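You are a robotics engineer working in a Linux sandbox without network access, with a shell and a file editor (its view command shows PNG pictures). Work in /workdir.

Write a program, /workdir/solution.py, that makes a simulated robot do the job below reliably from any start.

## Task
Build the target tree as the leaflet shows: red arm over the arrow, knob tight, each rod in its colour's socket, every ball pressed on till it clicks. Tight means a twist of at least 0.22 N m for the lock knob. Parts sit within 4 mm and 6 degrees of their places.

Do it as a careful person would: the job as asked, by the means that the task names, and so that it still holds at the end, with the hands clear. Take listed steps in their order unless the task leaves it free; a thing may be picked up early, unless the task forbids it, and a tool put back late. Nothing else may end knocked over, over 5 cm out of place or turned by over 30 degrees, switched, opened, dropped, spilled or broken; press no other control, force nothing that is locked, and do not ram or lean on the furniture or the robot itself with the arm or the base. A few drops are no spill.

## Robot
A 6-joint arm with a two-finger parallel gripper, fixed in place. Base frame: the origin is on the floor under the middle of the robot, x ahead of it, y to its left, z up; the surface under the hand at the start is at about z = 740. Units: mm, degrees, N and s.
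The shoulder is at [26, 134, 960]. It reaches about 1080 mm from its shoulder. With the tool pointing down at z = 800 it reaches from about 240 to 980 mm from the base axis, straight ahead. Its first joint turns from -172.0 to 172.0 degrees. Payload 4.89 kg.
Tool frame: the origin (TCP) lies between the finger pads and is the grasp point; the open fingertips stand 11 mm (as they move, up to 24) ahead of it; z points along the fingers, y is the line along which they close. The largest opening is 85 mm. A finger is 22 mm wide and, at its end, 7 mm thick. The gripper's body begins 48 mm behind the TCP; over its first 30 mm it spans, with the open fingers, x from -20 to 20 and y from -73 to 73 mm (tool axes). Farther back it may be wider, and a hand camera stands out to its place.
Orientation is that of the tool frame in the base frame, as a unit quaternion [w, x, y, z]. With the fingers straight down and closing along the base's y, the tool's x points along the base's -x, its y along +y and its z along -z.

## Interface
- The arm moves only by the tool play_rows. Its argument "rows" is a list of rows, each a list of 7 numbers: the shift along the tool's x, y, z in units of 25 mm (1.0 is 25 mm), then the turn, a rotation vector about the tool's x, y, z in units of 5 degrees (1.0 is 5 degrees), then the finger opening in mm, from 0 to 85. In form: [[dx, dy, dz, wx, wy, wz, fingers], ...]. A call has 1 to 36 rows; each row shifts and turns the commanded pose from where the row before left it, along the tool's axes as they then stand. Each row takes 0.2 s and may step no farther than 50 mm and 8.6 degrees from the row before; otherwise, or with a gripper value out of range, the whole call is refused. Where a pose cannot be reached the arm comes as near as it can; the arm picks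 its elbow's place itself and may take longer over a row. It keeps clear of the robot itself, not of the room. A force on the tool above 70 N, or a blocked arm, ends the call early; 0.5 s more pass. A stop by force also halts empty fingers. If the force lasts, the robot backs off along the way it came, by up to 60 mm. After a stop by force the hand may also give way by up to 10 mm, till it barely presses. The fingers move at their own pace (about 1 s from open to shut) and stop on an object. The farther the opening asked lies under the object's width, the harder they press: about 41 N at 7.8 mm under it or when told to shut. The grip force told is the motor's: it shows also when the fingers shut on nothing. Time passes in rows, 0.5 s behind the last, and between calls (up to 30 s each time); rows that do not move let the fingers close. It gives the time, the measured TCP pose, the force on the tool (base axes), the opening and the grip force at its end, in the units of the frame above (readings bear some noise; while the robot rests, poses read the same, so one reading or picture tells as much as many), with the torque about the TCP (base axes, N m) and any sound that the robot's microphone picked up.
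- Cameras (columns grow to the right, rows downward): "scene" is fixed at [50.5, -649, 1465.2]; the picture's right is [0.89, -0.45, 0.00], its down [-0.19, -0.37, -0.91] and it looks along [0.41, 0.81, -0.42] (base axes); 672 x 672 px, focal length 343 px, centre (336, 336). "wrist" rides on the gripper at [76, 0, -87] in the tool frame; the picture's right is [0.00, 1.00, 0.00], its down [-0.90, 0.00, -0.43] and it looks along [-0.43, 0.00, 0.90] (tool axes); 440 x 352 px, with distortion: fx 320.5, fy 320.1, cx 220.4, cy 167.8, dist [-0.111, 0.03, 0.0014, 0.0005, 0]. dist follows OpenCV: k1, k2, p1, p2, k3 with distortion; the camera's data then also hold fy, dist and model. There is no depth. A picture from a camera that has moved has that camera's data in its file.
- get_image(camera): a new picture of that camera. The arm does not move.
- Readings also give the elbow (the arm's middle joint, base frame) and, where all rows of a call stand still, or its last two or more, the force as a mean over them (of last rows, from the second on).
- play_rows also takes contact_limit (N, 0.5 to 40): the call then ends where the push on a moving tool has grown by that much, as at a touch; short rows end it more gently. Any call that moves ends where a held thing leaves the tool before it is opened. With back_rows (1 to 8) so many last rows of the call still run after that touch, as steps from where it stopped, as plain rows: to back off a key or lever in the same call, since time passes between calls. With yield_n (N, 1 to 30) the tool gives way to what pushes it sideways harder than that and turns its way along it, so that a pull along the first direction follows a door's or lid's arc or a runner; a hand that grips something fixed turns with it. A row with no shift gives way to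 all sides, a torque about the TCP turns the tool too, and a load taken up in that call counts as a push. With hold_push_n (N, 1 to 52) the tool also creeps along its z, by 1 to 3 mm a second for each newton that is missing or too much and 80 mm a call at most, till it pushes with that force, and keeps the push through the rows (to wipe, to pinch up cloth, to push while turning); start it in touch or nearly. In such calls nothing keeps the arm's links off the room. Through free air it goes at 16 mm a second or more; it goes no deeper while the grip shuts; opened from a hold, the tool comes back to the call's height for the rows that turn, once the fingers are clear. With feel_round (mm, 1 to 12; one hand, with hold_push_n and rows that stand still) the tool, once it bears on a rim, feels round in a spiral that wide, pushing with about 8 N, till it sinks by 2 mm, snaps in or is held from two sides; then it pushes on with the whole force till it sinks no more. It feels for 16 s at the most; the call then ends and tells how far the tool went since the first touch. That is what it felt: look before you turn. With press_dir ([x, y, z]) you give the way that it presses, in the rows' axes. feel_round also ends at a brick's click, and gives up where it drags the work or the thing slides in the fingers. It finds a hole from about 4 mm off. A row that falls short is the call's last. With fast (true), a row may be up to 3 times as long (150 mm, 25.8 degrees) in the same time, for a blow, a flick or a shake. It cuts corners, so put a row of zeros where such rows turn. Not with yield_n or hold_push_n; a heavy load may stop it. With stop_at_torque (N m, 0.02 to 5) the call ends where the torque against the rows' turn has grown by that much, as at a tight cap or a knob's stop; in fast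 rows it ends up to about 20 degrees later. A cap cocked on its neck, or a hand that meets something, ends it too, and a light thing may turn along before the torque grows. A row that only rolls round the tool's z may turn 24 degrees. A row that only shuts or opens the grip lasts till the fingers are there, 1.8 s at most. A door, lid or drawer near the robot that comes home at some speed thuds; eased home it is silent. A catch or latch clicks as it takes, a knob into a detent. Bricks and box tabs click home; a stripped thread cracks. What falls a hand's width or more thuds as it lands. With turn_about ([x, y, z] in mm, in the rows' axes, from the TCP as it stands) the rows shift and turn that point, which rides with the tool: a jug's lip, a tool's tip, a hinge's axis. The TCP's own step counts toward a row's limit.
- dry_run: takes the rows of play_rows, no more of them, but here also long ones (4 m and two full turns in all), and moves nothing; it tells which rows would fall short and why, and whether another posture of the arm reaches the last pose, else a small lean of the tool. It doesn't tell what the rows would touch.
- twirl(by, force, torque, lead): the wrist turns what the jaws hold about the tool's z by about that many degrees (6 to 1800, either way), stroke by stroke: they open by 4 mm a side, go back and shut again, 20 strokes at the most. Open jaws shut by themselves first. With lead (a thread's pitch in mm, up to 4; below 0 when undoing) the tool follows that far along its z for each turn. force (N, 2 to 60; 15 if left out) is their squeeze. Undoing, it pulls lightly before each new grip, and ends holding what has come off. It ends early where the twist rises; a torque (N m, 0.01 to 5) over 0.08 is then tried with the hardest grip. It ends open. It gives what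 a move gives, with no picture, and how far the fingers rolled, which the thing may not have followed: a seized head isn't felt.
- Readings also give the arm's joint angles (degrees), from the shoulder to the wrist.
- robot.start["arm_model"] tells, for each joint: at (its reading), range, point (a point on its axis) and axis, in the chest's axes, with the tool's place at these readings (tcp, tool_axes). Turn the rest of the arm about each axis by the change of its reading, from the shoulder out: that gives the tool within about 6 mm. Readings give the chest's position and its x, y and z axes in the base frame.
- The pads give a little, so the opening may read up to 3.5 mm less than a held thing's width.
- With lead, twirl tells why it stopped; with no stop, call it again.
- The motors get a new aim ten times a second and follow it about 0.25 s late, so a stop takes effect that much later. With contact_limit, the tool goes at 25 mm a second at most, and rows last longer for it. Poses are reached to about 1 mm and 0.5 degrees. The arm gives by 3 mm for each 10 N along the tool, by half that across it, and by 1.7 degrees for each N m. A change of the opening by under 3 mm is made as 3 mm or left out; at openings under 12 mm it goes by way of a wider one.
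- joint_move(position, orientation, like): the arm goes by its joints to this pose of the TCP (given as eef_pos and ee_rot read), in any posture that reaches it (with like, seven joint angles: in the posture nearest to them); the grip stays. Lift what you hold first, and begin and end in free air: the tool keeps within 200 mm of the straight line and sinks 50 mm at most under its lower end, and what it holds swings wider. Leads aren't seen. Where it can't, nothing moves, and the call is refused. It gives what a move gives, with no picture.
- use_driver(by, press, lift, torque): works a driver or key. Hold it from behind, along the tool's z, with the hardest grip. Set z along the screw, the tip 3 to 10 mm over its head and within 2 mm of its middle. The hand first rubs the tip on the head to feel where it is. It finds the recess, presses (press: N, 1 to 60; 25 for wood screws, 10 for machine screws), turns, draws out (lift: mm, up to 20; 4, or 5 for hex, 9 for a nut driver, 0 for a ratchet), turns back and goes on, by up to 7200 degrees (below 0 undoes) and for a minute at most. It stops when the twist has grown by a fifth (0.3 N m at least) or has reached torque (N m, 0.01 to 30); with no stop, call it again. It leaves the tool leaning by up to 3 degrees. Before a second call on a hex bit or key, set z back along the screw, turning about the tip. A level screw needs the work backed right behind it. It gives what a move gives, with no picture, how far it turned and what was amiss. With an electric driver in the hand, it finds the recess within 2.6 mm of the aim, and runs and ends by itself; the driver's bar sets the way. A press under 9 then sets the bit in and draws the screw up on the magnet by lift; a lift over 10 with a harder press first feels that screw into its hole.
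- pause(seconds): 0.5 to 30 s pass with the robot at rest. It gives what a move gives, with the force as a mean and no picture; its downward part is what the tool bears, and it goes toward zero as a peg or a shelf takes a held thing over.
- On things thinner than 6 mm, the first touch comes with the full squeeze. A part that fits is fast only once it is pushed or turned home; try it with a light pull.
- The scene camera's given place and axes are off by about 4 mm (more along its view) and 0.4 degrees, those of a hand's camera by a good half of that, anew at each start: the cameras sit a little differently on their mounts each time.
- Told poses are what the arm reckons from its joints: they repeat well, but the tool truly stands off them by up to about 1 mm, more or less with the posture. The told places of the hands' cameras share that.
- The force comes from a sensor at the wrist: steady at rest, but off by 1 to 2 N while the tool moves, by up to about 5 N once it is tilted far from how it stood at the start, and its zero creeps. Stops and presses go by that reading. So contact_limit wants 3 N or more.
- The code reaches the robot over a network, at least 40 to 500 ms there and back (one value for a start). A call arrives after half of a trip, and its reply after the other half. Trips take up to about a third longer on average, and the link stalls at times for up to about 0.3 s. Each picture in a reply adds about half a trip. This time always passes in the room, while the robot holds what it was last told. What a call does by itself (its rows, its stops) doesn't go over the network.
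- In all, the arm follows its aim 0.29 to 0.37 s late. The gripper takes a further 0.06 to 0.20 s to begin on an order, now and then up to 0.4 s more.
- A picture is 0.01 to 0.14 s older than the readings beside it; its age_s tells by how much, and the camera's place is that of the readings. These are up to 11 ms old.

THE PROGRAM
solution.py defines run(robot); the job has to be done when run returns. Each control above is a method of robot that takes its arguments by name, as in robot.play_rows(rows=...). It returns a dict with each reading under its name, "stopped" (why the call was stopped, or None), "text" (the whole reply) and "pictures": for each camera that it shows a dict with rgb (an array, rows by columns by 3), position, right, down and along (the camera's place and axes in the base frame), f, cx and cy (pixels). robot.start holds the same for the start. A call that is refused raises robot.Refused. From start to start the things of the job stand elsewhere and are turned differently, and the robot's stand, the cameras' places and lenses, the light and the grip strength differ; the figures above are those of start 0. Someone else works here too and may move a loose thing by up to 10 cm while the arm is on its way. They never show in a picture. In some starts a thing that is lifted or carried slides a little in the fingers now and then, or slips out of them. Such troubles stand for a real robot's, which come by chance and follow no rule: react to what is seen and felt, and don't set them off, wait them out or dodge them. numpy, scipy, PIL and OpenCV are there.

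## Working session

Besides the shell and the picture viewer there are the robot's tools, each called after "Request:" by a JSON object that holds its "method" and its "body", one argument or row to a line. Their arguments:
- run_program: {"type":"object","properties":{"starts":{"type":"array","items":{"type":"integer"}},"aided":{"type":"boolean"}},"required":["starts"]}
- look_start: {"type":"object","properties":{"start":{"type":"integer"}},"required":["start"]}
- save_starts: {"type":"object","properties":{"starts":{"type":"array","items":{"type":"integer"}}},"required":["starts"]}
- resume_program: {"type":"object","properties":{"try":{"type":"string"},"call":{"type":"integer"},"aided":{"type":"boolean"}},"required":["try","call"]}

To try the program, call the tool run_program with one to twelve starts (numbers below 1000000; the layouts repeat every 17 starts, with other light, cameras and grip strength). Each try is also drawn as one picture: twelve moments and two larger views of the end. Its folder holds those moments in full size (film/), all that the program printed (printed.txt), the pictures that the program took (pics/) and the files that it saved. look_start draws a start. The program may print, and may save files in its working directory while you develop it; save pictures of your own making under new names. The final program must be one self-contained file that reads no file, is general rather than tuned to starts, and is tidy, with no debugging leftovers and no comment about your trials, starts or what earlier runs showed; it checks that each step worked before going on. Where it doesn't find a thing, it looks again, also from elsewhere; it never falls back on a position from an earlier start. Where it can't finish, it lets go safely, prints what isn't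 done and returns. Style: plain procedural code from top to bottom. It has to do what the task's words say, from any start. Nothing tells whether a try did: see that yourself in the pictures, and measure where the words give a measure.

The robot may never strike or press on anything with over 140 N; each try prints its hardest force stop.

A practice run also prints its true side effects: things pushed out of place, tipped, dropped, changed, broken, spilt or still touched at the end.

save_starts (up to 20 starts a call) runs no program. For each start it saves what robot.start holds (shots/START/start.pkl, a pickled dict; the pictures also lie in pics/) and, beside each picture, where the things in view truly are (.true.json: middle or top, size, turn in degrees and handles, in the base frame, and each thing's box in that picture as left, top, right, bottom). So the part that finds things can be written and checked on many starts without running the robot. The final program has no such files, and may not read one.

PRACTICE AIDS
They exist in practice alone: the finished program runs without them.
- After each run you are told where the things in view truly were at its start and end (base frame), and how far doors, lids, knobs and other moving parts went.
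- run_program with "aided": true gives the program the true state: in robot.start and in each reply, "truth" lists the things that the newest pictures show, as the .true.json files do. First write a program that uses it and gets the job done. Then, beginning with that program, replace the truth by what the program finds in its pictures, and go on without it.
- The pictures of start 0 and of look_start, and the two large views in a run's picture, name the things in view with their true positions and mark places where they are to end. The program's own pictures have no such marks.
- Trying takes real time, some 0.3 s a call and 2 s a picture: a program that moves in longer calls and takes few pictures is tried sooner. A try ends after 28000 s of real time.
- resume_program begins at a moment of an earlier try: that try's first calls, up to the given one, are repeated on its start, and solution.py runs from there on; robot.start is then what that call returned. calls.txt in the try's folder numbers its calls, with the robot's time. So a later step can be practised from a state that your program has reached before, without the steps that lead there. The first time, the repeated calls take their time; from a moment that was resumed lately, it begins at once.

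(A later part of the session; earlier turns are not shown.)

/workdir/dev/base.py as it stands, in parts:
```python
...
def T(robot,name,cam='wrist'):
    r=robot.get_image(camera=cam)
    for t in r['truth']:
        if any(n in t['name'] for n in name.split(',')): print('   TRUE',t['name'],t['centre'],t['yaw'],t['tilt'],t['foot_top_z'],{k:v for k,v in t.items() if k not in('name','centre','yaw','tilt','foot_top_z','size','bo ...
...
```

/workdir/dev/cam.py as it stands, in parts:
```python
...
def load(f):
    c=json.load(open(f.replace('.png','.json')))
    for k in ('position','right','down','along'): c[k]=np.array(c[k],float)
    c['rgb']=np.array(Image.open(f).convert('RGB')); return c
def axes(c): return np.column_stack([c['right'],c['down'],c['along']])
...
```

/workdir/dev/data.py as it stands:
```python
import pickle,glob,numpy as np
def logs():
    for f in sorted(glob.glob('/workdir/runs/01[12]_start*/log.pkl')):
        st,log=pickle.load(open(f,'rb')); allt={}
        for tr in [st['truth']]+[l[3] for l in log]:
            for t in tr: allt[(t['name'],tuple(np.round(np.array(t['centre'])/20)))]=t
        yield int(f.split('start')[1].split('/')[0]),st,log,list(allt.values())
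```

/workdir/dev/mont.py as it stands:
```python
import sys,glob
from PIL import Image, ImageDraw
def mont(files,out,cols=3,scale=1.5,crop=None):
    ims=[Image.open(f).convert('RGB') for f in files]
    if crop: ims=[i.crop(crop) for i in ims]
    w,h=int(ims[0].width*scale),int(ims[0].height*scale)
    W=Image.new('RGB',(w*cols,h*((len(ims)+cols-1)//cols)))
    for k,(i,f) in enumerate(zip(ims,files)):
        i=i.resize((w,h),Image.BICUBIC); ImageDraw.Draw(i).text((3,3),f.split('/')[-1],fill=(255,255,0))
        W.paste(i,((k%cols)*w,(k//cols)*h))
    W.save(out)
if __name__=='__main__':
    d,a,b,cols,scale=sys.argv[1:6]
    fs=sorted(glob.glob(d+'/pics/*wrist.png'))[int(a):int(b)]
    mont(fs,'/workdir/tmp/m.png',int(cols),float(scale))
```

View /workdir/tmp/m.png

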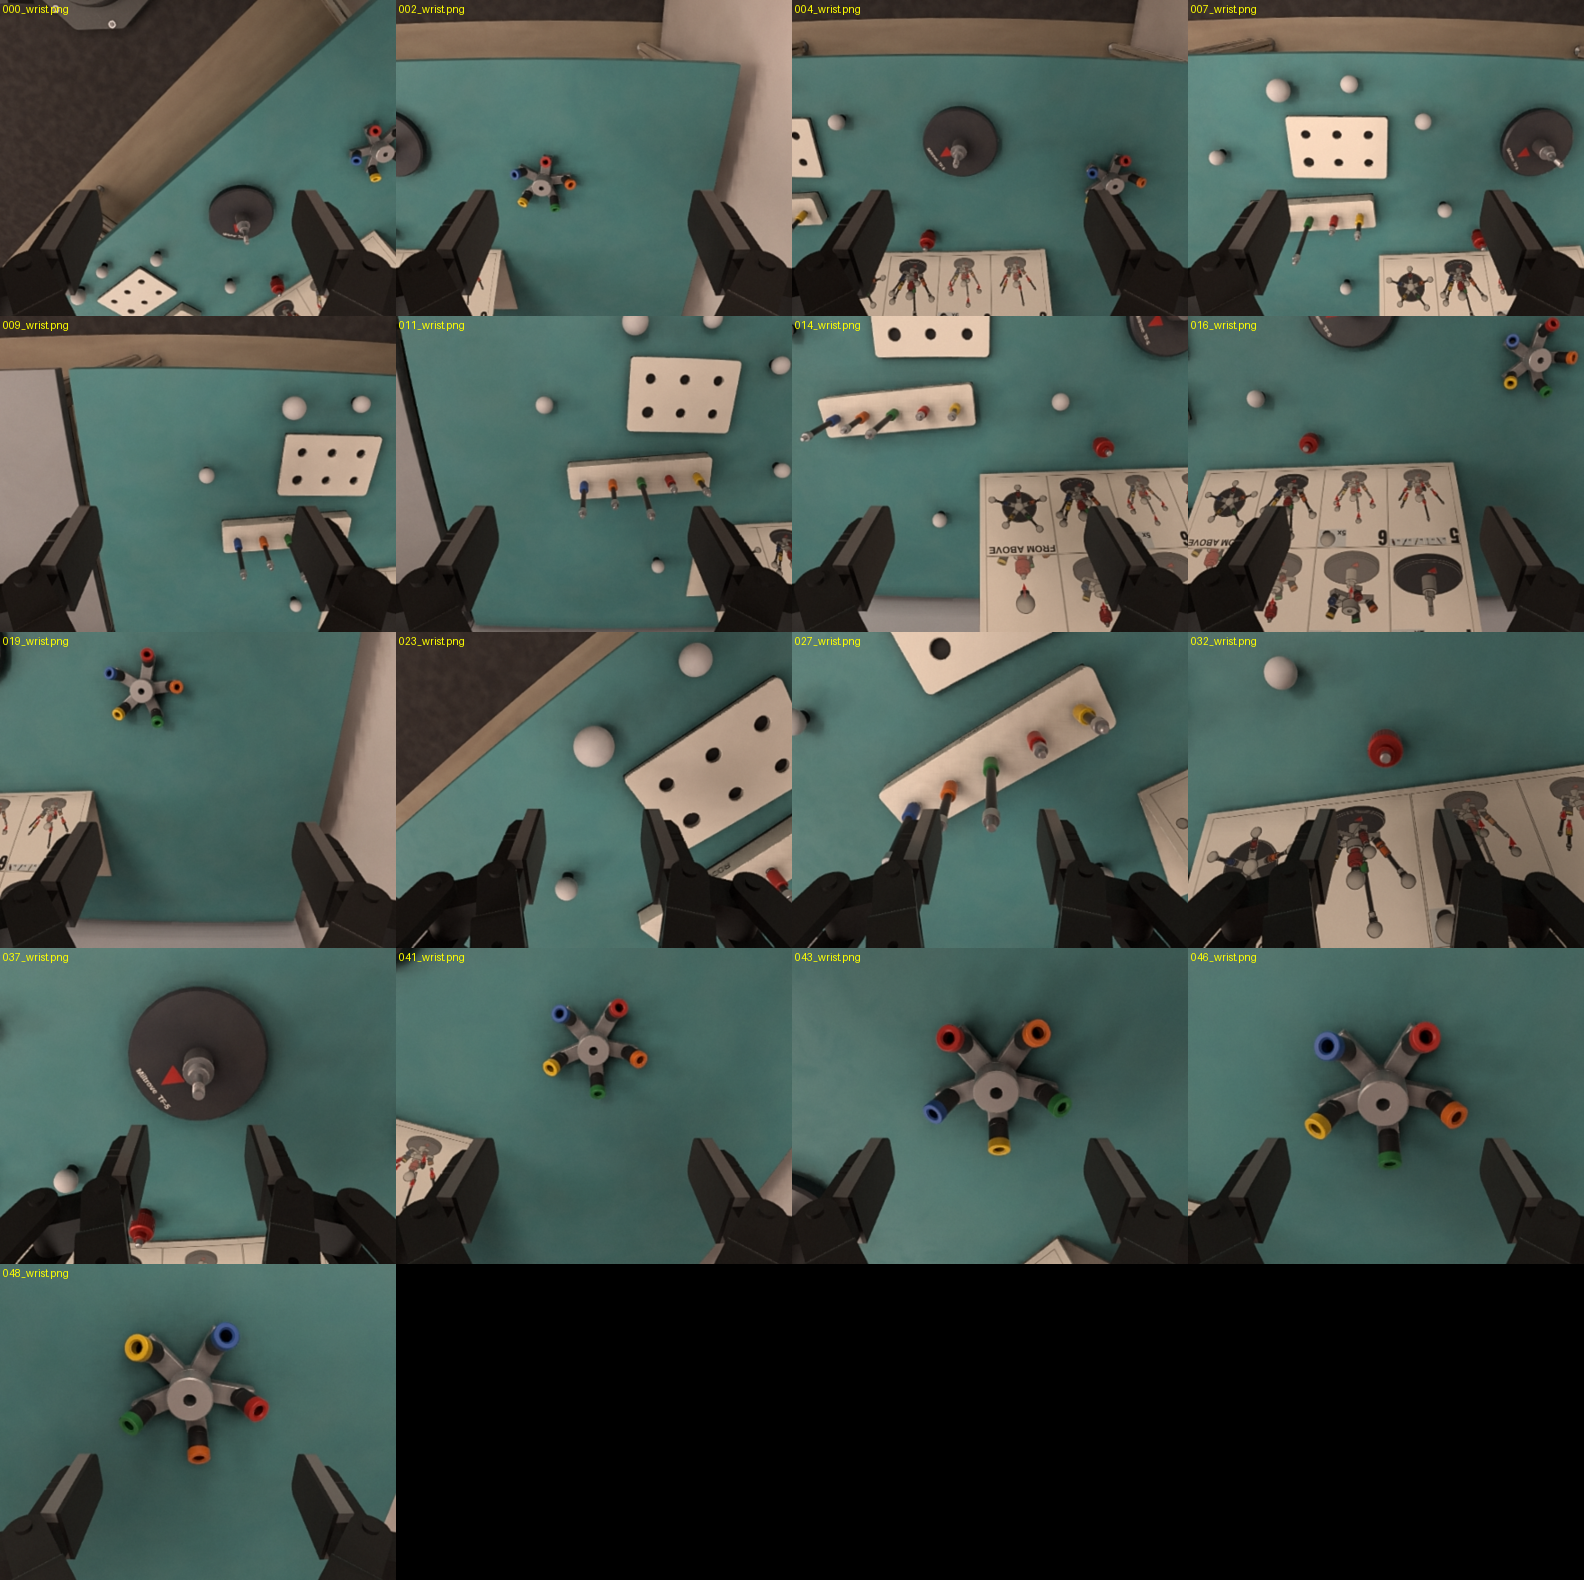

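```bash
cd /workdir && python3 - <<'E'
import sys,glob; sys.path.insert(0,'dev')
from mont import mont
fs=[]
for r in ('005','007','008','009','010'):
    f=sorted(glob.glob(f'runs/{r}_start4/pics/*wrist.png')); print(r,[x[-13:-10] for x in f]); fs+=f
print(len(fs))
E
```

```text
005 ['000', '031', '033', '040', '044']
007 ['051', '056', '058', '061']
008 ['061', '065', '068', '071', '074']
009 ['082', '087', '089', '091', '097', '100', '104', '107', '110', '113', '115', '118', '123']
010 ['129', '133', '135', '139', '142', '146', '149', '151', '154', '158', '160', '164', '167', '173', '177', '181']
43
```

```bash
cd /workdir && python3 - <<'E'
import sys,glob; sys.path.insert(0,'dev')
from mont import mont
sel={'005':['033','040','044'],'007':['056','058','061'],'009':['091','097','100','110','113','115'],'010':['139','142','146','158','160','164','173','177']}
fs=[f'runs/{r}_start4/pics/{n}_wrist.png' for r in sel for n in sel[r]]
mont(fs,'tmp/m.png',4,0.9)
E
```

```text
(no output)
```

View /workdir/tmp/m.png

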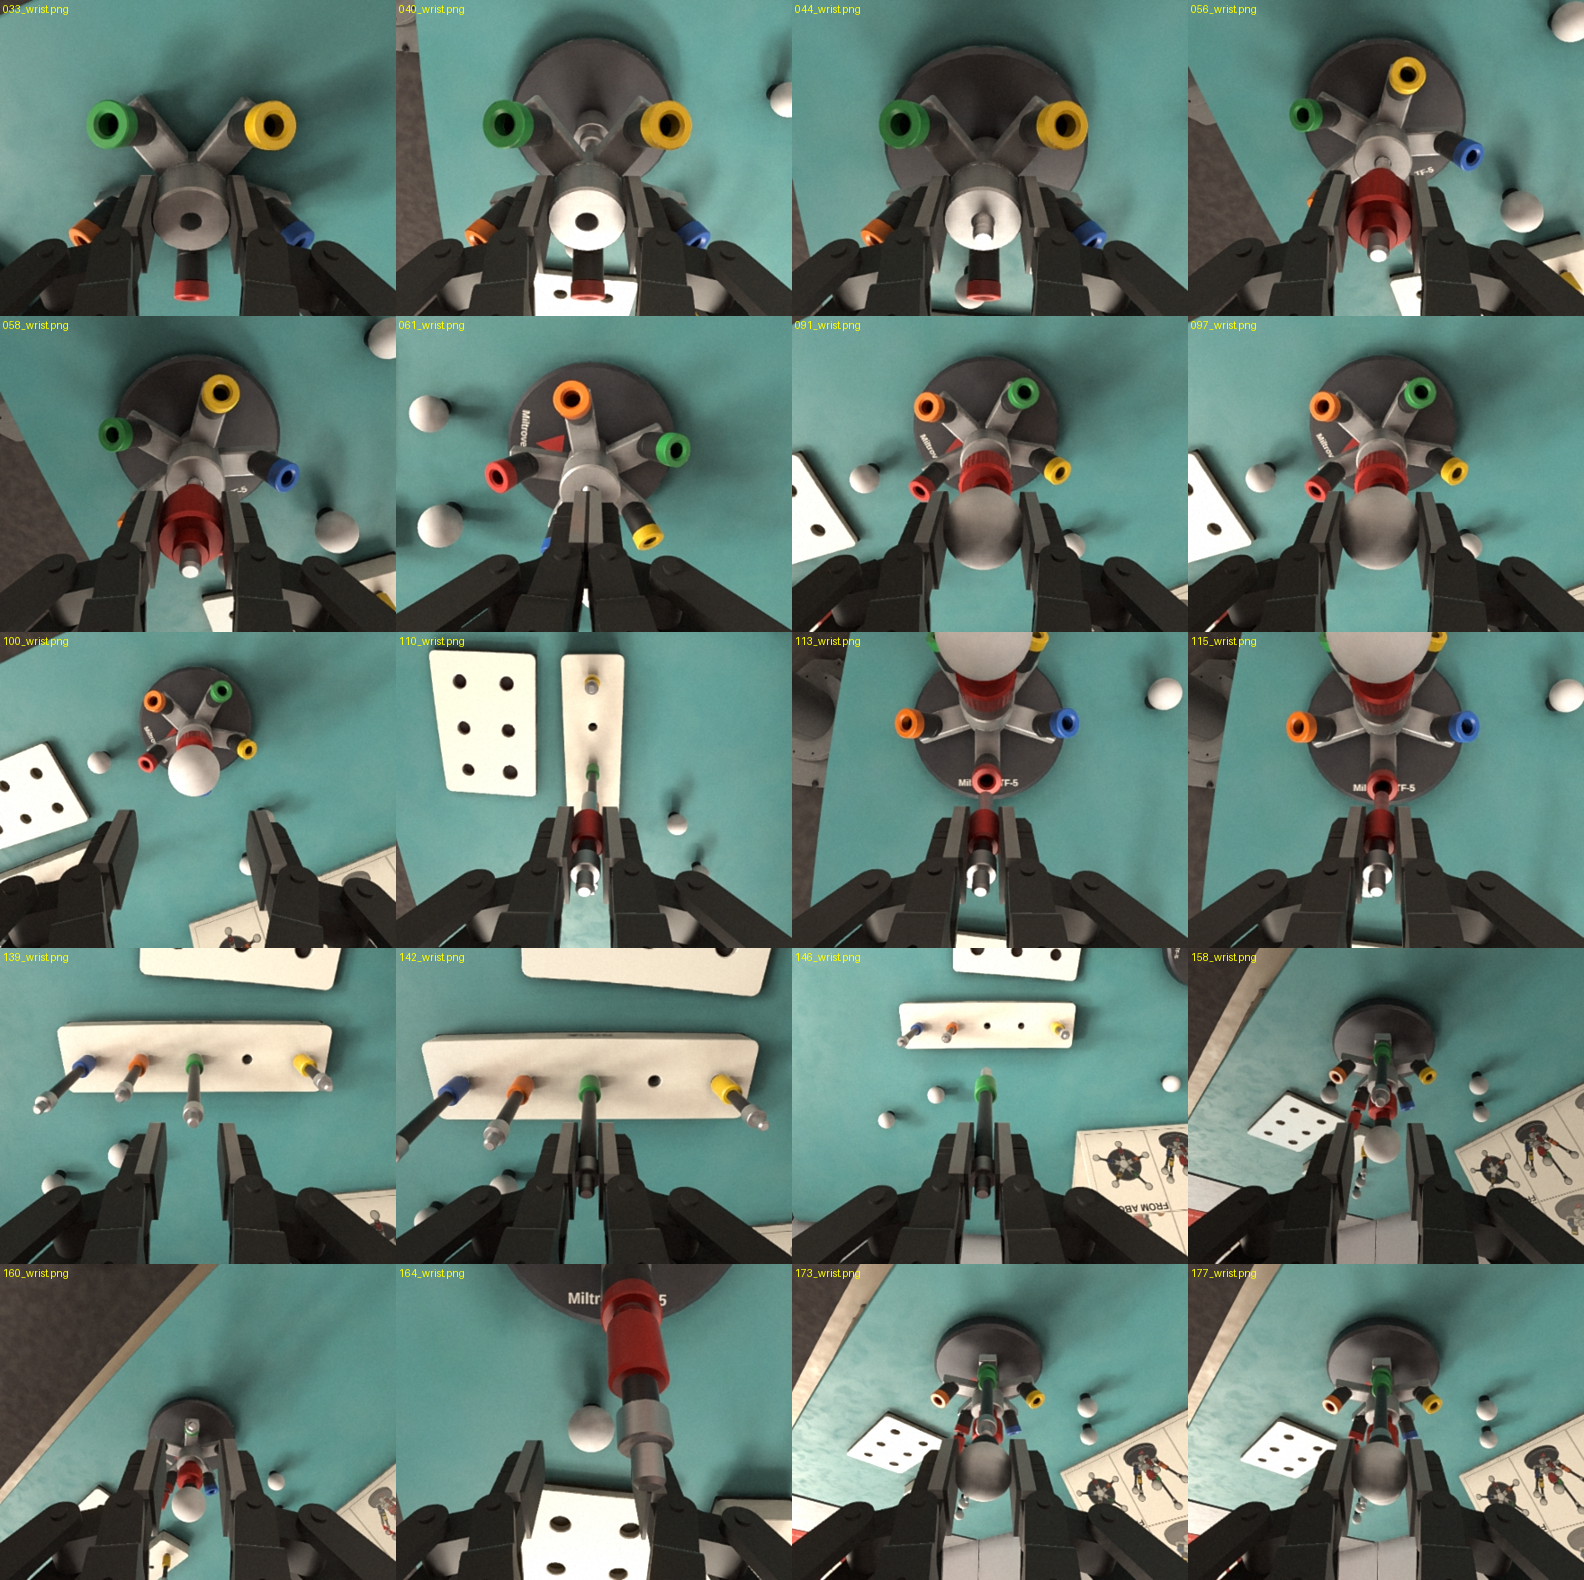

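```bash
cd /workdir && python3 - <<'E'
import sys,glob,pickle; sys.path.insert(0,'dev')
from data import *
import numpy as np
for s,st,log,tr in logs():
    r=lambda t:int(np.hypot(t['centre'][0]-60,t['centre'][1]))
    g=lambda n:[r(t) for t in tr if n in t['name']]
    w=st['pictures']['wrist']
    print(s,'foot',g('foot'),'hub',g('hub'),'knob',g('knob'),'large',g('large'),'rod',max(g('target rod')),'ball',max(g('target ball')),min(g('target ball')),'z',{t['foot_top_z'][0] for t in tr},st['chest position'],st['arm_model']['point'][0],w['f'],w['cx'],w['cy'],st['eef_pos'])
E
```

```text
17 foot [644] hub [682] knob [792] large [568] rod 890 ball 940 568 z {744.0, 740.0} [0.0, 0.0, 960.0] [60.0, 0.0, 0.0] 320.5 220.4 167.8 [392.8, 473.6, 1009.6]
18 foot [746] hub [807] knob [601] large [724] rod 893 ball 763 551 z {744.0, 740.0} [0.1, -0.0, 960.1] [60.0, 0.0, 0.0] 320.5 220.4 167.8 [448.4, 309.8, 1083.5]
19 foot [598] hub [514] knob [474] large [837] rod 801 ball 938 426 z {744.0, 740.0} [-0.1, 0.1, 959.9] [60.0, 0.0, 0.0] 320.5 220.4 167.8 [531.9, 351.7, 1055.4]
20 foot [642] hub [747] knob [844] large [696] rod 931 ball 1040 632 z {744.0, 740.0} [0.1, 0.1, 960.1] [60.0, 0.0, 0.0] 320.5 220.4 167.8 [261.6, 366.5, 1088.5]
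21 foot [549] hub [519] knob [705] large [661] rod 823 ball 981 581 z {744.0, 740.0} [-0.1, 0.1, 960.0] [60.0, 0.0, 0.0] 320.5 220.4 167.8 [268.8, 527.7, 1030.7]
22 foot [553] hub [535] knob [427] large [645] rod 786 ball 690 454 z {744.0, 740.0} [-0.1, -0.1, 960.0] [60.0, 0.0, 0.0] 320.5 220.4 167.8 [331.8, 391.0, 1072.4]
23 foot [707] hub [781] knob [563] large [727] rod 881 ball 845 552 z {744.0, 740.0} [-0.0, 0.0, 960.1] [60.0, 0.0, 0.0] 320.5 220.4 167.8 [399.1, 383.2, 1053.0]
24 foot [745] hub [577] knob [737] large [709] rod 872 ball 989 547 z {744.0, 740.0} [-0.1, 0.0, 960.0] [60.0, 0.0, 0.0] 320.5 220.4 167.8 [632.6, -56.9, 1068.3]
25 foot [686] hub [701] knob [752] large [784] rod 802 ball 940 547 z {744.0, 740.0} [0.1, -0.1, 960.0] [60.0, 0.0, 0.0] 320.5 220.4 167.8 [175.2, 539.0, 1021.6]
26 foot [627] hub [707] knob [586] large [784] rod 889 ball 799 582 z {744.0, 740.0} [0.0, -0.1, 960.0] [60.0, 0.0, 0.0] 320.5 220.4 167.8 [292.5, 371.9, 1005.3]
28 foot [612] hub [615] knob [710] large [623] rod 878 ball 1004 569 z {744.0, 740.0} [0.0, 0.0, 960.1] [60.0, 0.0, 0.0] 320.5 220.4 167.8 [376.1, 212.1, 1021.5]
29 foot [724] hub [548] knob [530] large [923] rod 843 ball 923 560 z {744.0, 740.0} [0.2, 0.1, 960.0] [60.0, 0.0, 0.0] 320.5 220.4 167.8 [387.5, 390.9, 1002.6]
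31 foot [758] hub [672] knob [694] large [1027] rod 915 ball 1027 626 z {744.0, 740.0} [0.0, -0.2, 960.2] [60.0, 0.0, 0.0] 320.5 220.4 167.8 [489.5, -0.2, 989.7]
32 foot [755] hub [567] knob [681] large [720] rod 861 ball 951 561 z {744.0, 740.0} [0.0, -0.1, 960.0] [60.0, 0.0, 0.0] 320.5 220.4 167.8 [348.2, 447.9, 1068.1]
33 foot [524] hub [686] knob [637] large [796] rod 783 ball 804 529 z {744.0, 740.0} [0.1, -0.2, 960.1] [60.0, 0.0, 0.0] 320.5 220.4 167.8 [489.0, -51.7, 1032.2]
```

```bash
cd /workdir && cat > dev/p1_model.py <<'E'
"""Builds the target tree: hub, lock knob, large ball, five rods, five small balls.

The parts are modelled as cylinders and spheres. They are found by colour in the wrist
camera's pictures and measured by fitting their outlines, on the table, in the fingers
and on the tree. The same models keep the hand and the arm clear of things.
Lengths are in mm, angles in degrees, and a pose is a 4x4 matrix.
"""
from types import SimpleNamespace

import cv2
import numpy as np
from scipy.spatial.transform import Rotation

# What a pixel shows. The five colours stand in the order of the hub's sockets.
RED, BLUE, YELLOW, GREEN, ORANGE, TABLE, GREY, BLACK = range(8)
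HUES = {RED: (-25, 12), ORANGE: (12, 34), YELLOW: (34, 70), GREEN: (90, 155), BLUE: (203, 255)}
COLOUR_NAMES = ("red", "blue", "yellow", "green", "orange")
TABLE_RGB = np.array([0.63, 1.0, 1.0])

ROD_LENGTHS = (68.0, 113.0, 83.0, 128.0, 98.0)
SOCKET_TILT = 28.0
PIN_LENGTH = 20.3
HUB_SEAT = 45.0          # heights over the foot's underside
KNOB_SEAT = 77.0
POST_TOP = 87.0
FOOT_TOP = 17.5

UP = np.array([0.0, 0.0, 1.0])

# What is known about the robot and the table; filled in by begin().
S = SimpleNamespace()


class Trouble(Exception):
    """A step did not work out; the text says what was seen or felt."""


# ---------------------------------------------------------------- geometry

def length(v):
    return np.linalg.norm(v, axis=-1)


def unit(v):
    return v / (length(v)[..., None] + 1e-12)


def shift(x, y, z):
    pose = np.eye(4)
    pose[:3, 3] = x, y, z
    return pose


def turn(x, y, z):
    """The turn by a rotation vector."""
    pose = np.eye(4)
    pose[:3, :3] = Rotation.from_rotvec([x, y, z], degrees=True).as_matrix()
    return pose


def twist(values):
    return shift(*values[:3]) @ turn(*values[3:6])


def inverse(pose):
    return np.linalg.inv(pose)


def step_between(start, end):
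    """Shift and rotation vector from one pose to another, in the first one's axes."""
    change = inverse(start) @ end
    return np.r_[change[:3, 3], Rotation.from_matrix(change[:3, :3]).as_rotvec(degrees=True)]


def apply(poses, points):
    """Points carried by one pose, or by each of a stack of poses."""
    return points @ np.swapaxes(poses[..., :3, :3], -1, -2) + poses[..., None, :3, 3]


def heading(v):
    return np.degrees(np.arctan2(v[..., 1], v[..., 0]))


# ---------------------------------------------------------------- models
# A solid is a row: centre (3), axis (3), radius, half length (0 for a sphere), colour,
# and whether its outline is true enough to measure by.

def cylinder(low, high, radius, colour, exact=True):
    return np.array([[0, 0, (low + high) / 2, 0, 0, 1, radius, (high - low) / 2, colour, exact]], float)


def sphere(height, radius, colour):
    return np.array([[0, 0, height, 0, 0, 0, radius, 0, colour, True]], float)


def placed(solids, pose):
    return np.column_stack([apply(pose, solids[:, :3]), solids[:, 3:6] @ pose[:3, :3].T, solids[:, 6:]])


def socket_mouth(colour):
    """A socket's mouth in the hub's frame, z out of the socket and x away from the hub."""
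    return turn(0, 0, 72 * colour) @ shift(49.6, 0, 29.7) @ turn(0, SOCKET_TILT, 0)


def foot_model():
    return np.vstack([cylinder(0, 14.5, 60, GREY), cylinder(14.5, FOOT_TOP, 57, GREY, False),
                      cylinder(FOOT_TOP, HUB_SEAT, 12, GREY), cylinder(HUB_SEAT, 57, 7.5, GREY, False),
                      cylinder(57, POST_TOP, 4, GREY),
                      placed(cylinder(FOOT_TOP, FOOT_TOP + 0.2, 5, RED, False), shift(26, 0, 0))])


def hub_model():
    solids = [cylinder(0, 32, 16, GREY), cylinder(32, 32.1, 4.4, BLACK)]
    for colour in HUES:
        socket = np.vstack([cylinder(-6.4, 0, 8.6, colour), cylinder(0, 0.1, 4.4, BLACK),
                            cylinder(-25, -6.4, 7, BLACK, False)])
        arm = turn(0, 0, 72 * colour) @ shift(0, 0, 4.5) @ turn(0, 90, 0)
        solids += [placed(socket, socket_mouth(colour)), placed(cylinder(16, 48, 6, GREY, False), arm)]
    return np.vstack(solids)


def knob_model():
    return np.vstack([cylinder(0, 10, 9, RED), cylinder(10, 32, 14, RED), cylinder(32, 40, 7, RED),
                      cylinder(40, 48, 4, GREY)])


def rod_model(colour):
    top = ROD_LENGTHS[colour]
    return np.vstack([cylinder(0, 23, 4, GREY), cylinder(23, 44, 7, colour), cylinder(44, top - 16, 4, BLACK),
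                      cylinder(top - 16, top - 8, 5.25, GREY), cylinder(top - 8, top, 3, GREY)])


def ball_model(radius, collar):
    return np.vstack([sphere(radius + 7, radius, GREY), cylinder(0, 10, collar, BLACK)])


def box(pose, size):
    return SimpleNamespace(pose=pose, half=np.array(size, float) / 2)


def fingertip(opening):
    """How far the fingertips stand ahead of the TCP."""
    return np.sqrt(57.0 ** 2 - (opening / 2 - 5) ** 2) - 33


def finger_boxes(tool, opening):
    """The fingers, as far as they hide things from the wrist camera."""
    gap, tip = opening / 2, fingertip(opening)
    return [box(tool @ shift(0, side * (gap + y), tip + z), size) for side in (-1, 1)
            for y, z, size in ((5.5, -19, (24, 11, 40)), (12, -33, (26, 20, 30)), (20, -60, (42, 44, 44)))]
E
cat > dev/p2_vision.py <<'E'


# ---------------------------------------------------------------- pictures

def label_pixels(rgb):
    hue, saturation, value = cv2.split(cv2.cvtColor(cv2.GaussianBlur(rgb, (0, 0), 0.7), cv2.COLOR_RGB2HSV))
    hue = (hue + 60) % 360 - 60
    chroma = saturation * value
    labels = np.where(value < 0.4, BLACK, GREY).astype(np.uint8)
    labels[(hue > 155) & (hue < 203) & (saturation > 0.22) & (chroma > 0.06)] = TABLE
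    for colour, (low, high) in HUES.items():
        labels[(hue >= low) & (hue < high) & (saturation > 0.42) & (chroma > 0.12)] = colour
    return labels


def table_colour(rgb):
    """The mean colour of the teal table in a picture, and the pixels that have it."""
    rgb = cv2.GaussianBlur(rgb, (0, 0), 1).astype(float) + 2
    red, blue = np.log(rgb[..., 0] / rgb[..., 1]), np.log(rgb[..., 2] / rgb[..., 1])
    teal = (red < -0.2) & (abs(blue) < 0.25) & (rgb[..., 1] > 30)
    if teal.sum() < 1000:
        raise Trouble("the table is not in view")
    teal = (red < np.median(red[teal]) + 0.25) & (abs(blue - np.median(blue[teal])) < 0.08) & (rgb[..., 1] > 30)
    return np.median(rgb[teal], axis=0), teal


def make_view(picture, tool, opening):
    """A wrist picture with its colours evened out, its labels and its camera."""
    if S.gain is None:
        S.gain = (TABLE_RGB / table_colour(picture["rgb"])[0]).astype(np.float32)
    rgb = picture["rgb"].astype(np.float32) * S.gain
    told = np.eye(4)
    told[:3] = np.column_stack([picture[key] for key in ("right", "down", "along", "position")])
    matrix = np.array([[picture["f"], 0, picture["cx"]], [0, picture["fy"], picture["cy"]], [0, 0, 1]])
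    return SimpleNamespace(rgb=rgb, labels=label_pixels(rgb), told=told, matrix=matrix,
                           dist=np.array(picture["dist"], float), tool=tool, fingers=finger_boxes(tool, opening))


def camera(view):
    return view.told @ S.hand_eye


def project(view, points):
    """Pixels of points; those far outside the field of view get -100."""
    pose = camera(view)
    local = (points - pose[:3, 3]) @ pose[:3, :3]
    depth = np.maximum(local[..., 2], 1e-3)
    x, y = np.clip(local[..., 0] / depth, -2, 2), np.clip(local[..., 1] / depth, -2, 2)
    k1, k2, p1, p2, k3 = view.dist
    r2 = x * x + y * y
    scale = 1 + r2 * (k1 + r2 * (k2 + r2 * k3))
    bent = np.stack([x * scale + 2 * p1 * x * y + p2 * (r2 + 2 * x * x),
                     y * scale + 2 * p2 * x * y + p1 * (r2 + 2 * y * y)], -1)
    return np.where(r2[..., None] < 1.5, bent * np.diag(view.matrix)[:2] + view.matrix[:2, 2], -100.0)


def rays_through(view, pixels):
    flat = cv2.undistortPointsIter(np.reshape(pixels, (-1, 1, 2)).astype(float), view.matrix, view.dist,
                                   None, None, (cv2.TERM_CRITERIA_COUNT, 10, 0))[:, 0]
    return unit(np.column_stack([flat, np.ones(len(flat))]) @ camera(view)[:3, :3].T)


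def at_height(view, pixels, height):
    eye, rays = camera(view)[:3, 3], rays_through(view, pixels)
    return eye + rays * (height - eye[2]) / np.minimum(rays[:, 2:], -1e-3)


def labels_at(view, pixels):
    """The labels at these pixels, -1 outside the picture."""
    u, v = np.rint(pixels[..., 0]).astype(int), np.rint(pixels[..., 1]).astype(int)
    rows, columns = view.labels.shape
    inside = (u >= 0) & (u < columns) & (v >= 0) & (v < rows)
    return np.where(inside, view.labels[v * inside, u * inside].astype(int), -1)
E
cat > dev/lib.py <<'E'
import sys,pickle,glob,json,time,numpy as np
sys.path.insert(0,'/workdir/dev')
from PIL import Image
np.set_printoptions(suppress=True,linewidth=200,precision=2)
for f in sorted(glob.glob('/workdir/dev/p[0-9]_*.py')): exec(compile(open(f).read(),f,'exec'))
from data import logs
PAL=np.array([[255,0,0],[0,0,255],[255,255,0],[0,200,0],[255,128,0],[0,110,110],[200,200,200],[0,0,0]],np.uint8)
def tool_of(r):
    w,x,y,z=r['ee_rot']; T=np.eye(4); T[:3,:3]=Rotation.from_quat([x,y,z,w]).as_matrix(); T[:3,3]=r['eef_pos']; return T
def show(v): return np.clip(v.rgb*140,0,255).astype(np.uint8)
def grid(ims,cols,out='/workdir/tmp/m.png'):
    ims=list(ims)
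    while len(ims)%cols: ims.append(np.zeros_like(ims[0]))
    Image.fromarray(np.vstack([np.hstack(ims[i:i+cols]) for i in range(0,len(ims),cols)])).save(out)
def loadpic(f):
    c=json.load(open(f.replace('.png','.json'))); c['rgb']=np.array(Image.open(f).convert('RGB')); return c
E
python3 - <<'E'
exec(open('/workdir/dev/lib.py').read())
ims=[]
for s,st,log,tr in logs():
    S.gain=None; S.hand_eye=np.eye(4)
    vs=[(l[0],make_view(l[1],tool_of(l[2]),l[2]['opening'])) for l in log]
    print(s,(1/S.gain*TABLE_RGB).round(), [round(table_colour(l[1]['rgb'])[0][1]) for l in log[:8]])
    tag=['survey','hub','target tree foot','green target rod','lock knob'][s%5]
    v=[v for t,v in vs if t==tag][2 if tag in('survey','hub') else 0]
    if s<29:
        lab=PAL[v.labels].copy()
        for b in v.fingers:
            c=apply(b.pose,b.half*np.array([[x,y,z] for x in(-1,1) for y in(-1,1) for z in(-1,1)]))
            t=np.linspace(0,1,12)[:,None,None,None]; pts=(c[None,:,None]*t+c[None,None,:]*(1-t)).reshape(-1,3)
            uv=project(v,pts); uv=uv[uv[:,0]!=-100]
            cv2.polylines(lab,[cv2.convexHull(uv.astype(np.int32))],True,(255,0,255))
        ims+=[show(v),lab]
grid(ims[:20],4)
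E
```

```text
17 [ 76. 122. 123.] [122, 119, 144, 135, 120, 112, 104, 123]
18 [ 93. 143. 138.] [143, 152, 158, 143, 158, 158, 172, 142]
19 [ 64. 104. 102.] [104, 98, 91, 94, 109, 120, 110, 116]
20 [ 78. 115. 108.] [115, 101, 118, 116, 109, 109, 98, 104]
21 [ 91. 144. 143.] [144, 145, 160, 143, 167, 162, 150, 136]
22 [ 68. 113. 116.] [113, 128, 127, 156, 128, 117, 107, 114]
23 [ 87. 135. 135.] [135, 134, 142, 132, 133, 130, 121, 123]
24 [ 74. 121. 123.] [121, 145, 142, 142, 152, 128, 119, 130]
25 [ 63. 102. 103.] [102, 108, 103, 111, 123, 104, 100, 112]
26 [ 74. 118. 119.] [118, 111, 126, 119, 126, 117, 104, 114]
28 [ 72. 117. 125.] [117, 116, 109, 127, 113, 115, 117, 112]
29 [60. 94. 98.] [94, 98, 110, 110, 105, 87, 101, 104]
31 [107. 167. 159.] [167, 162, 161, 168, 168, 157, 156, 148]
32 [ 87. 132. 127.] [132, 124, 128, 137, 140, 131, 124, 120]
33 [ 79. 127. 127.] [127, 111, 130, 116, 125, 118, 110, 105]
```

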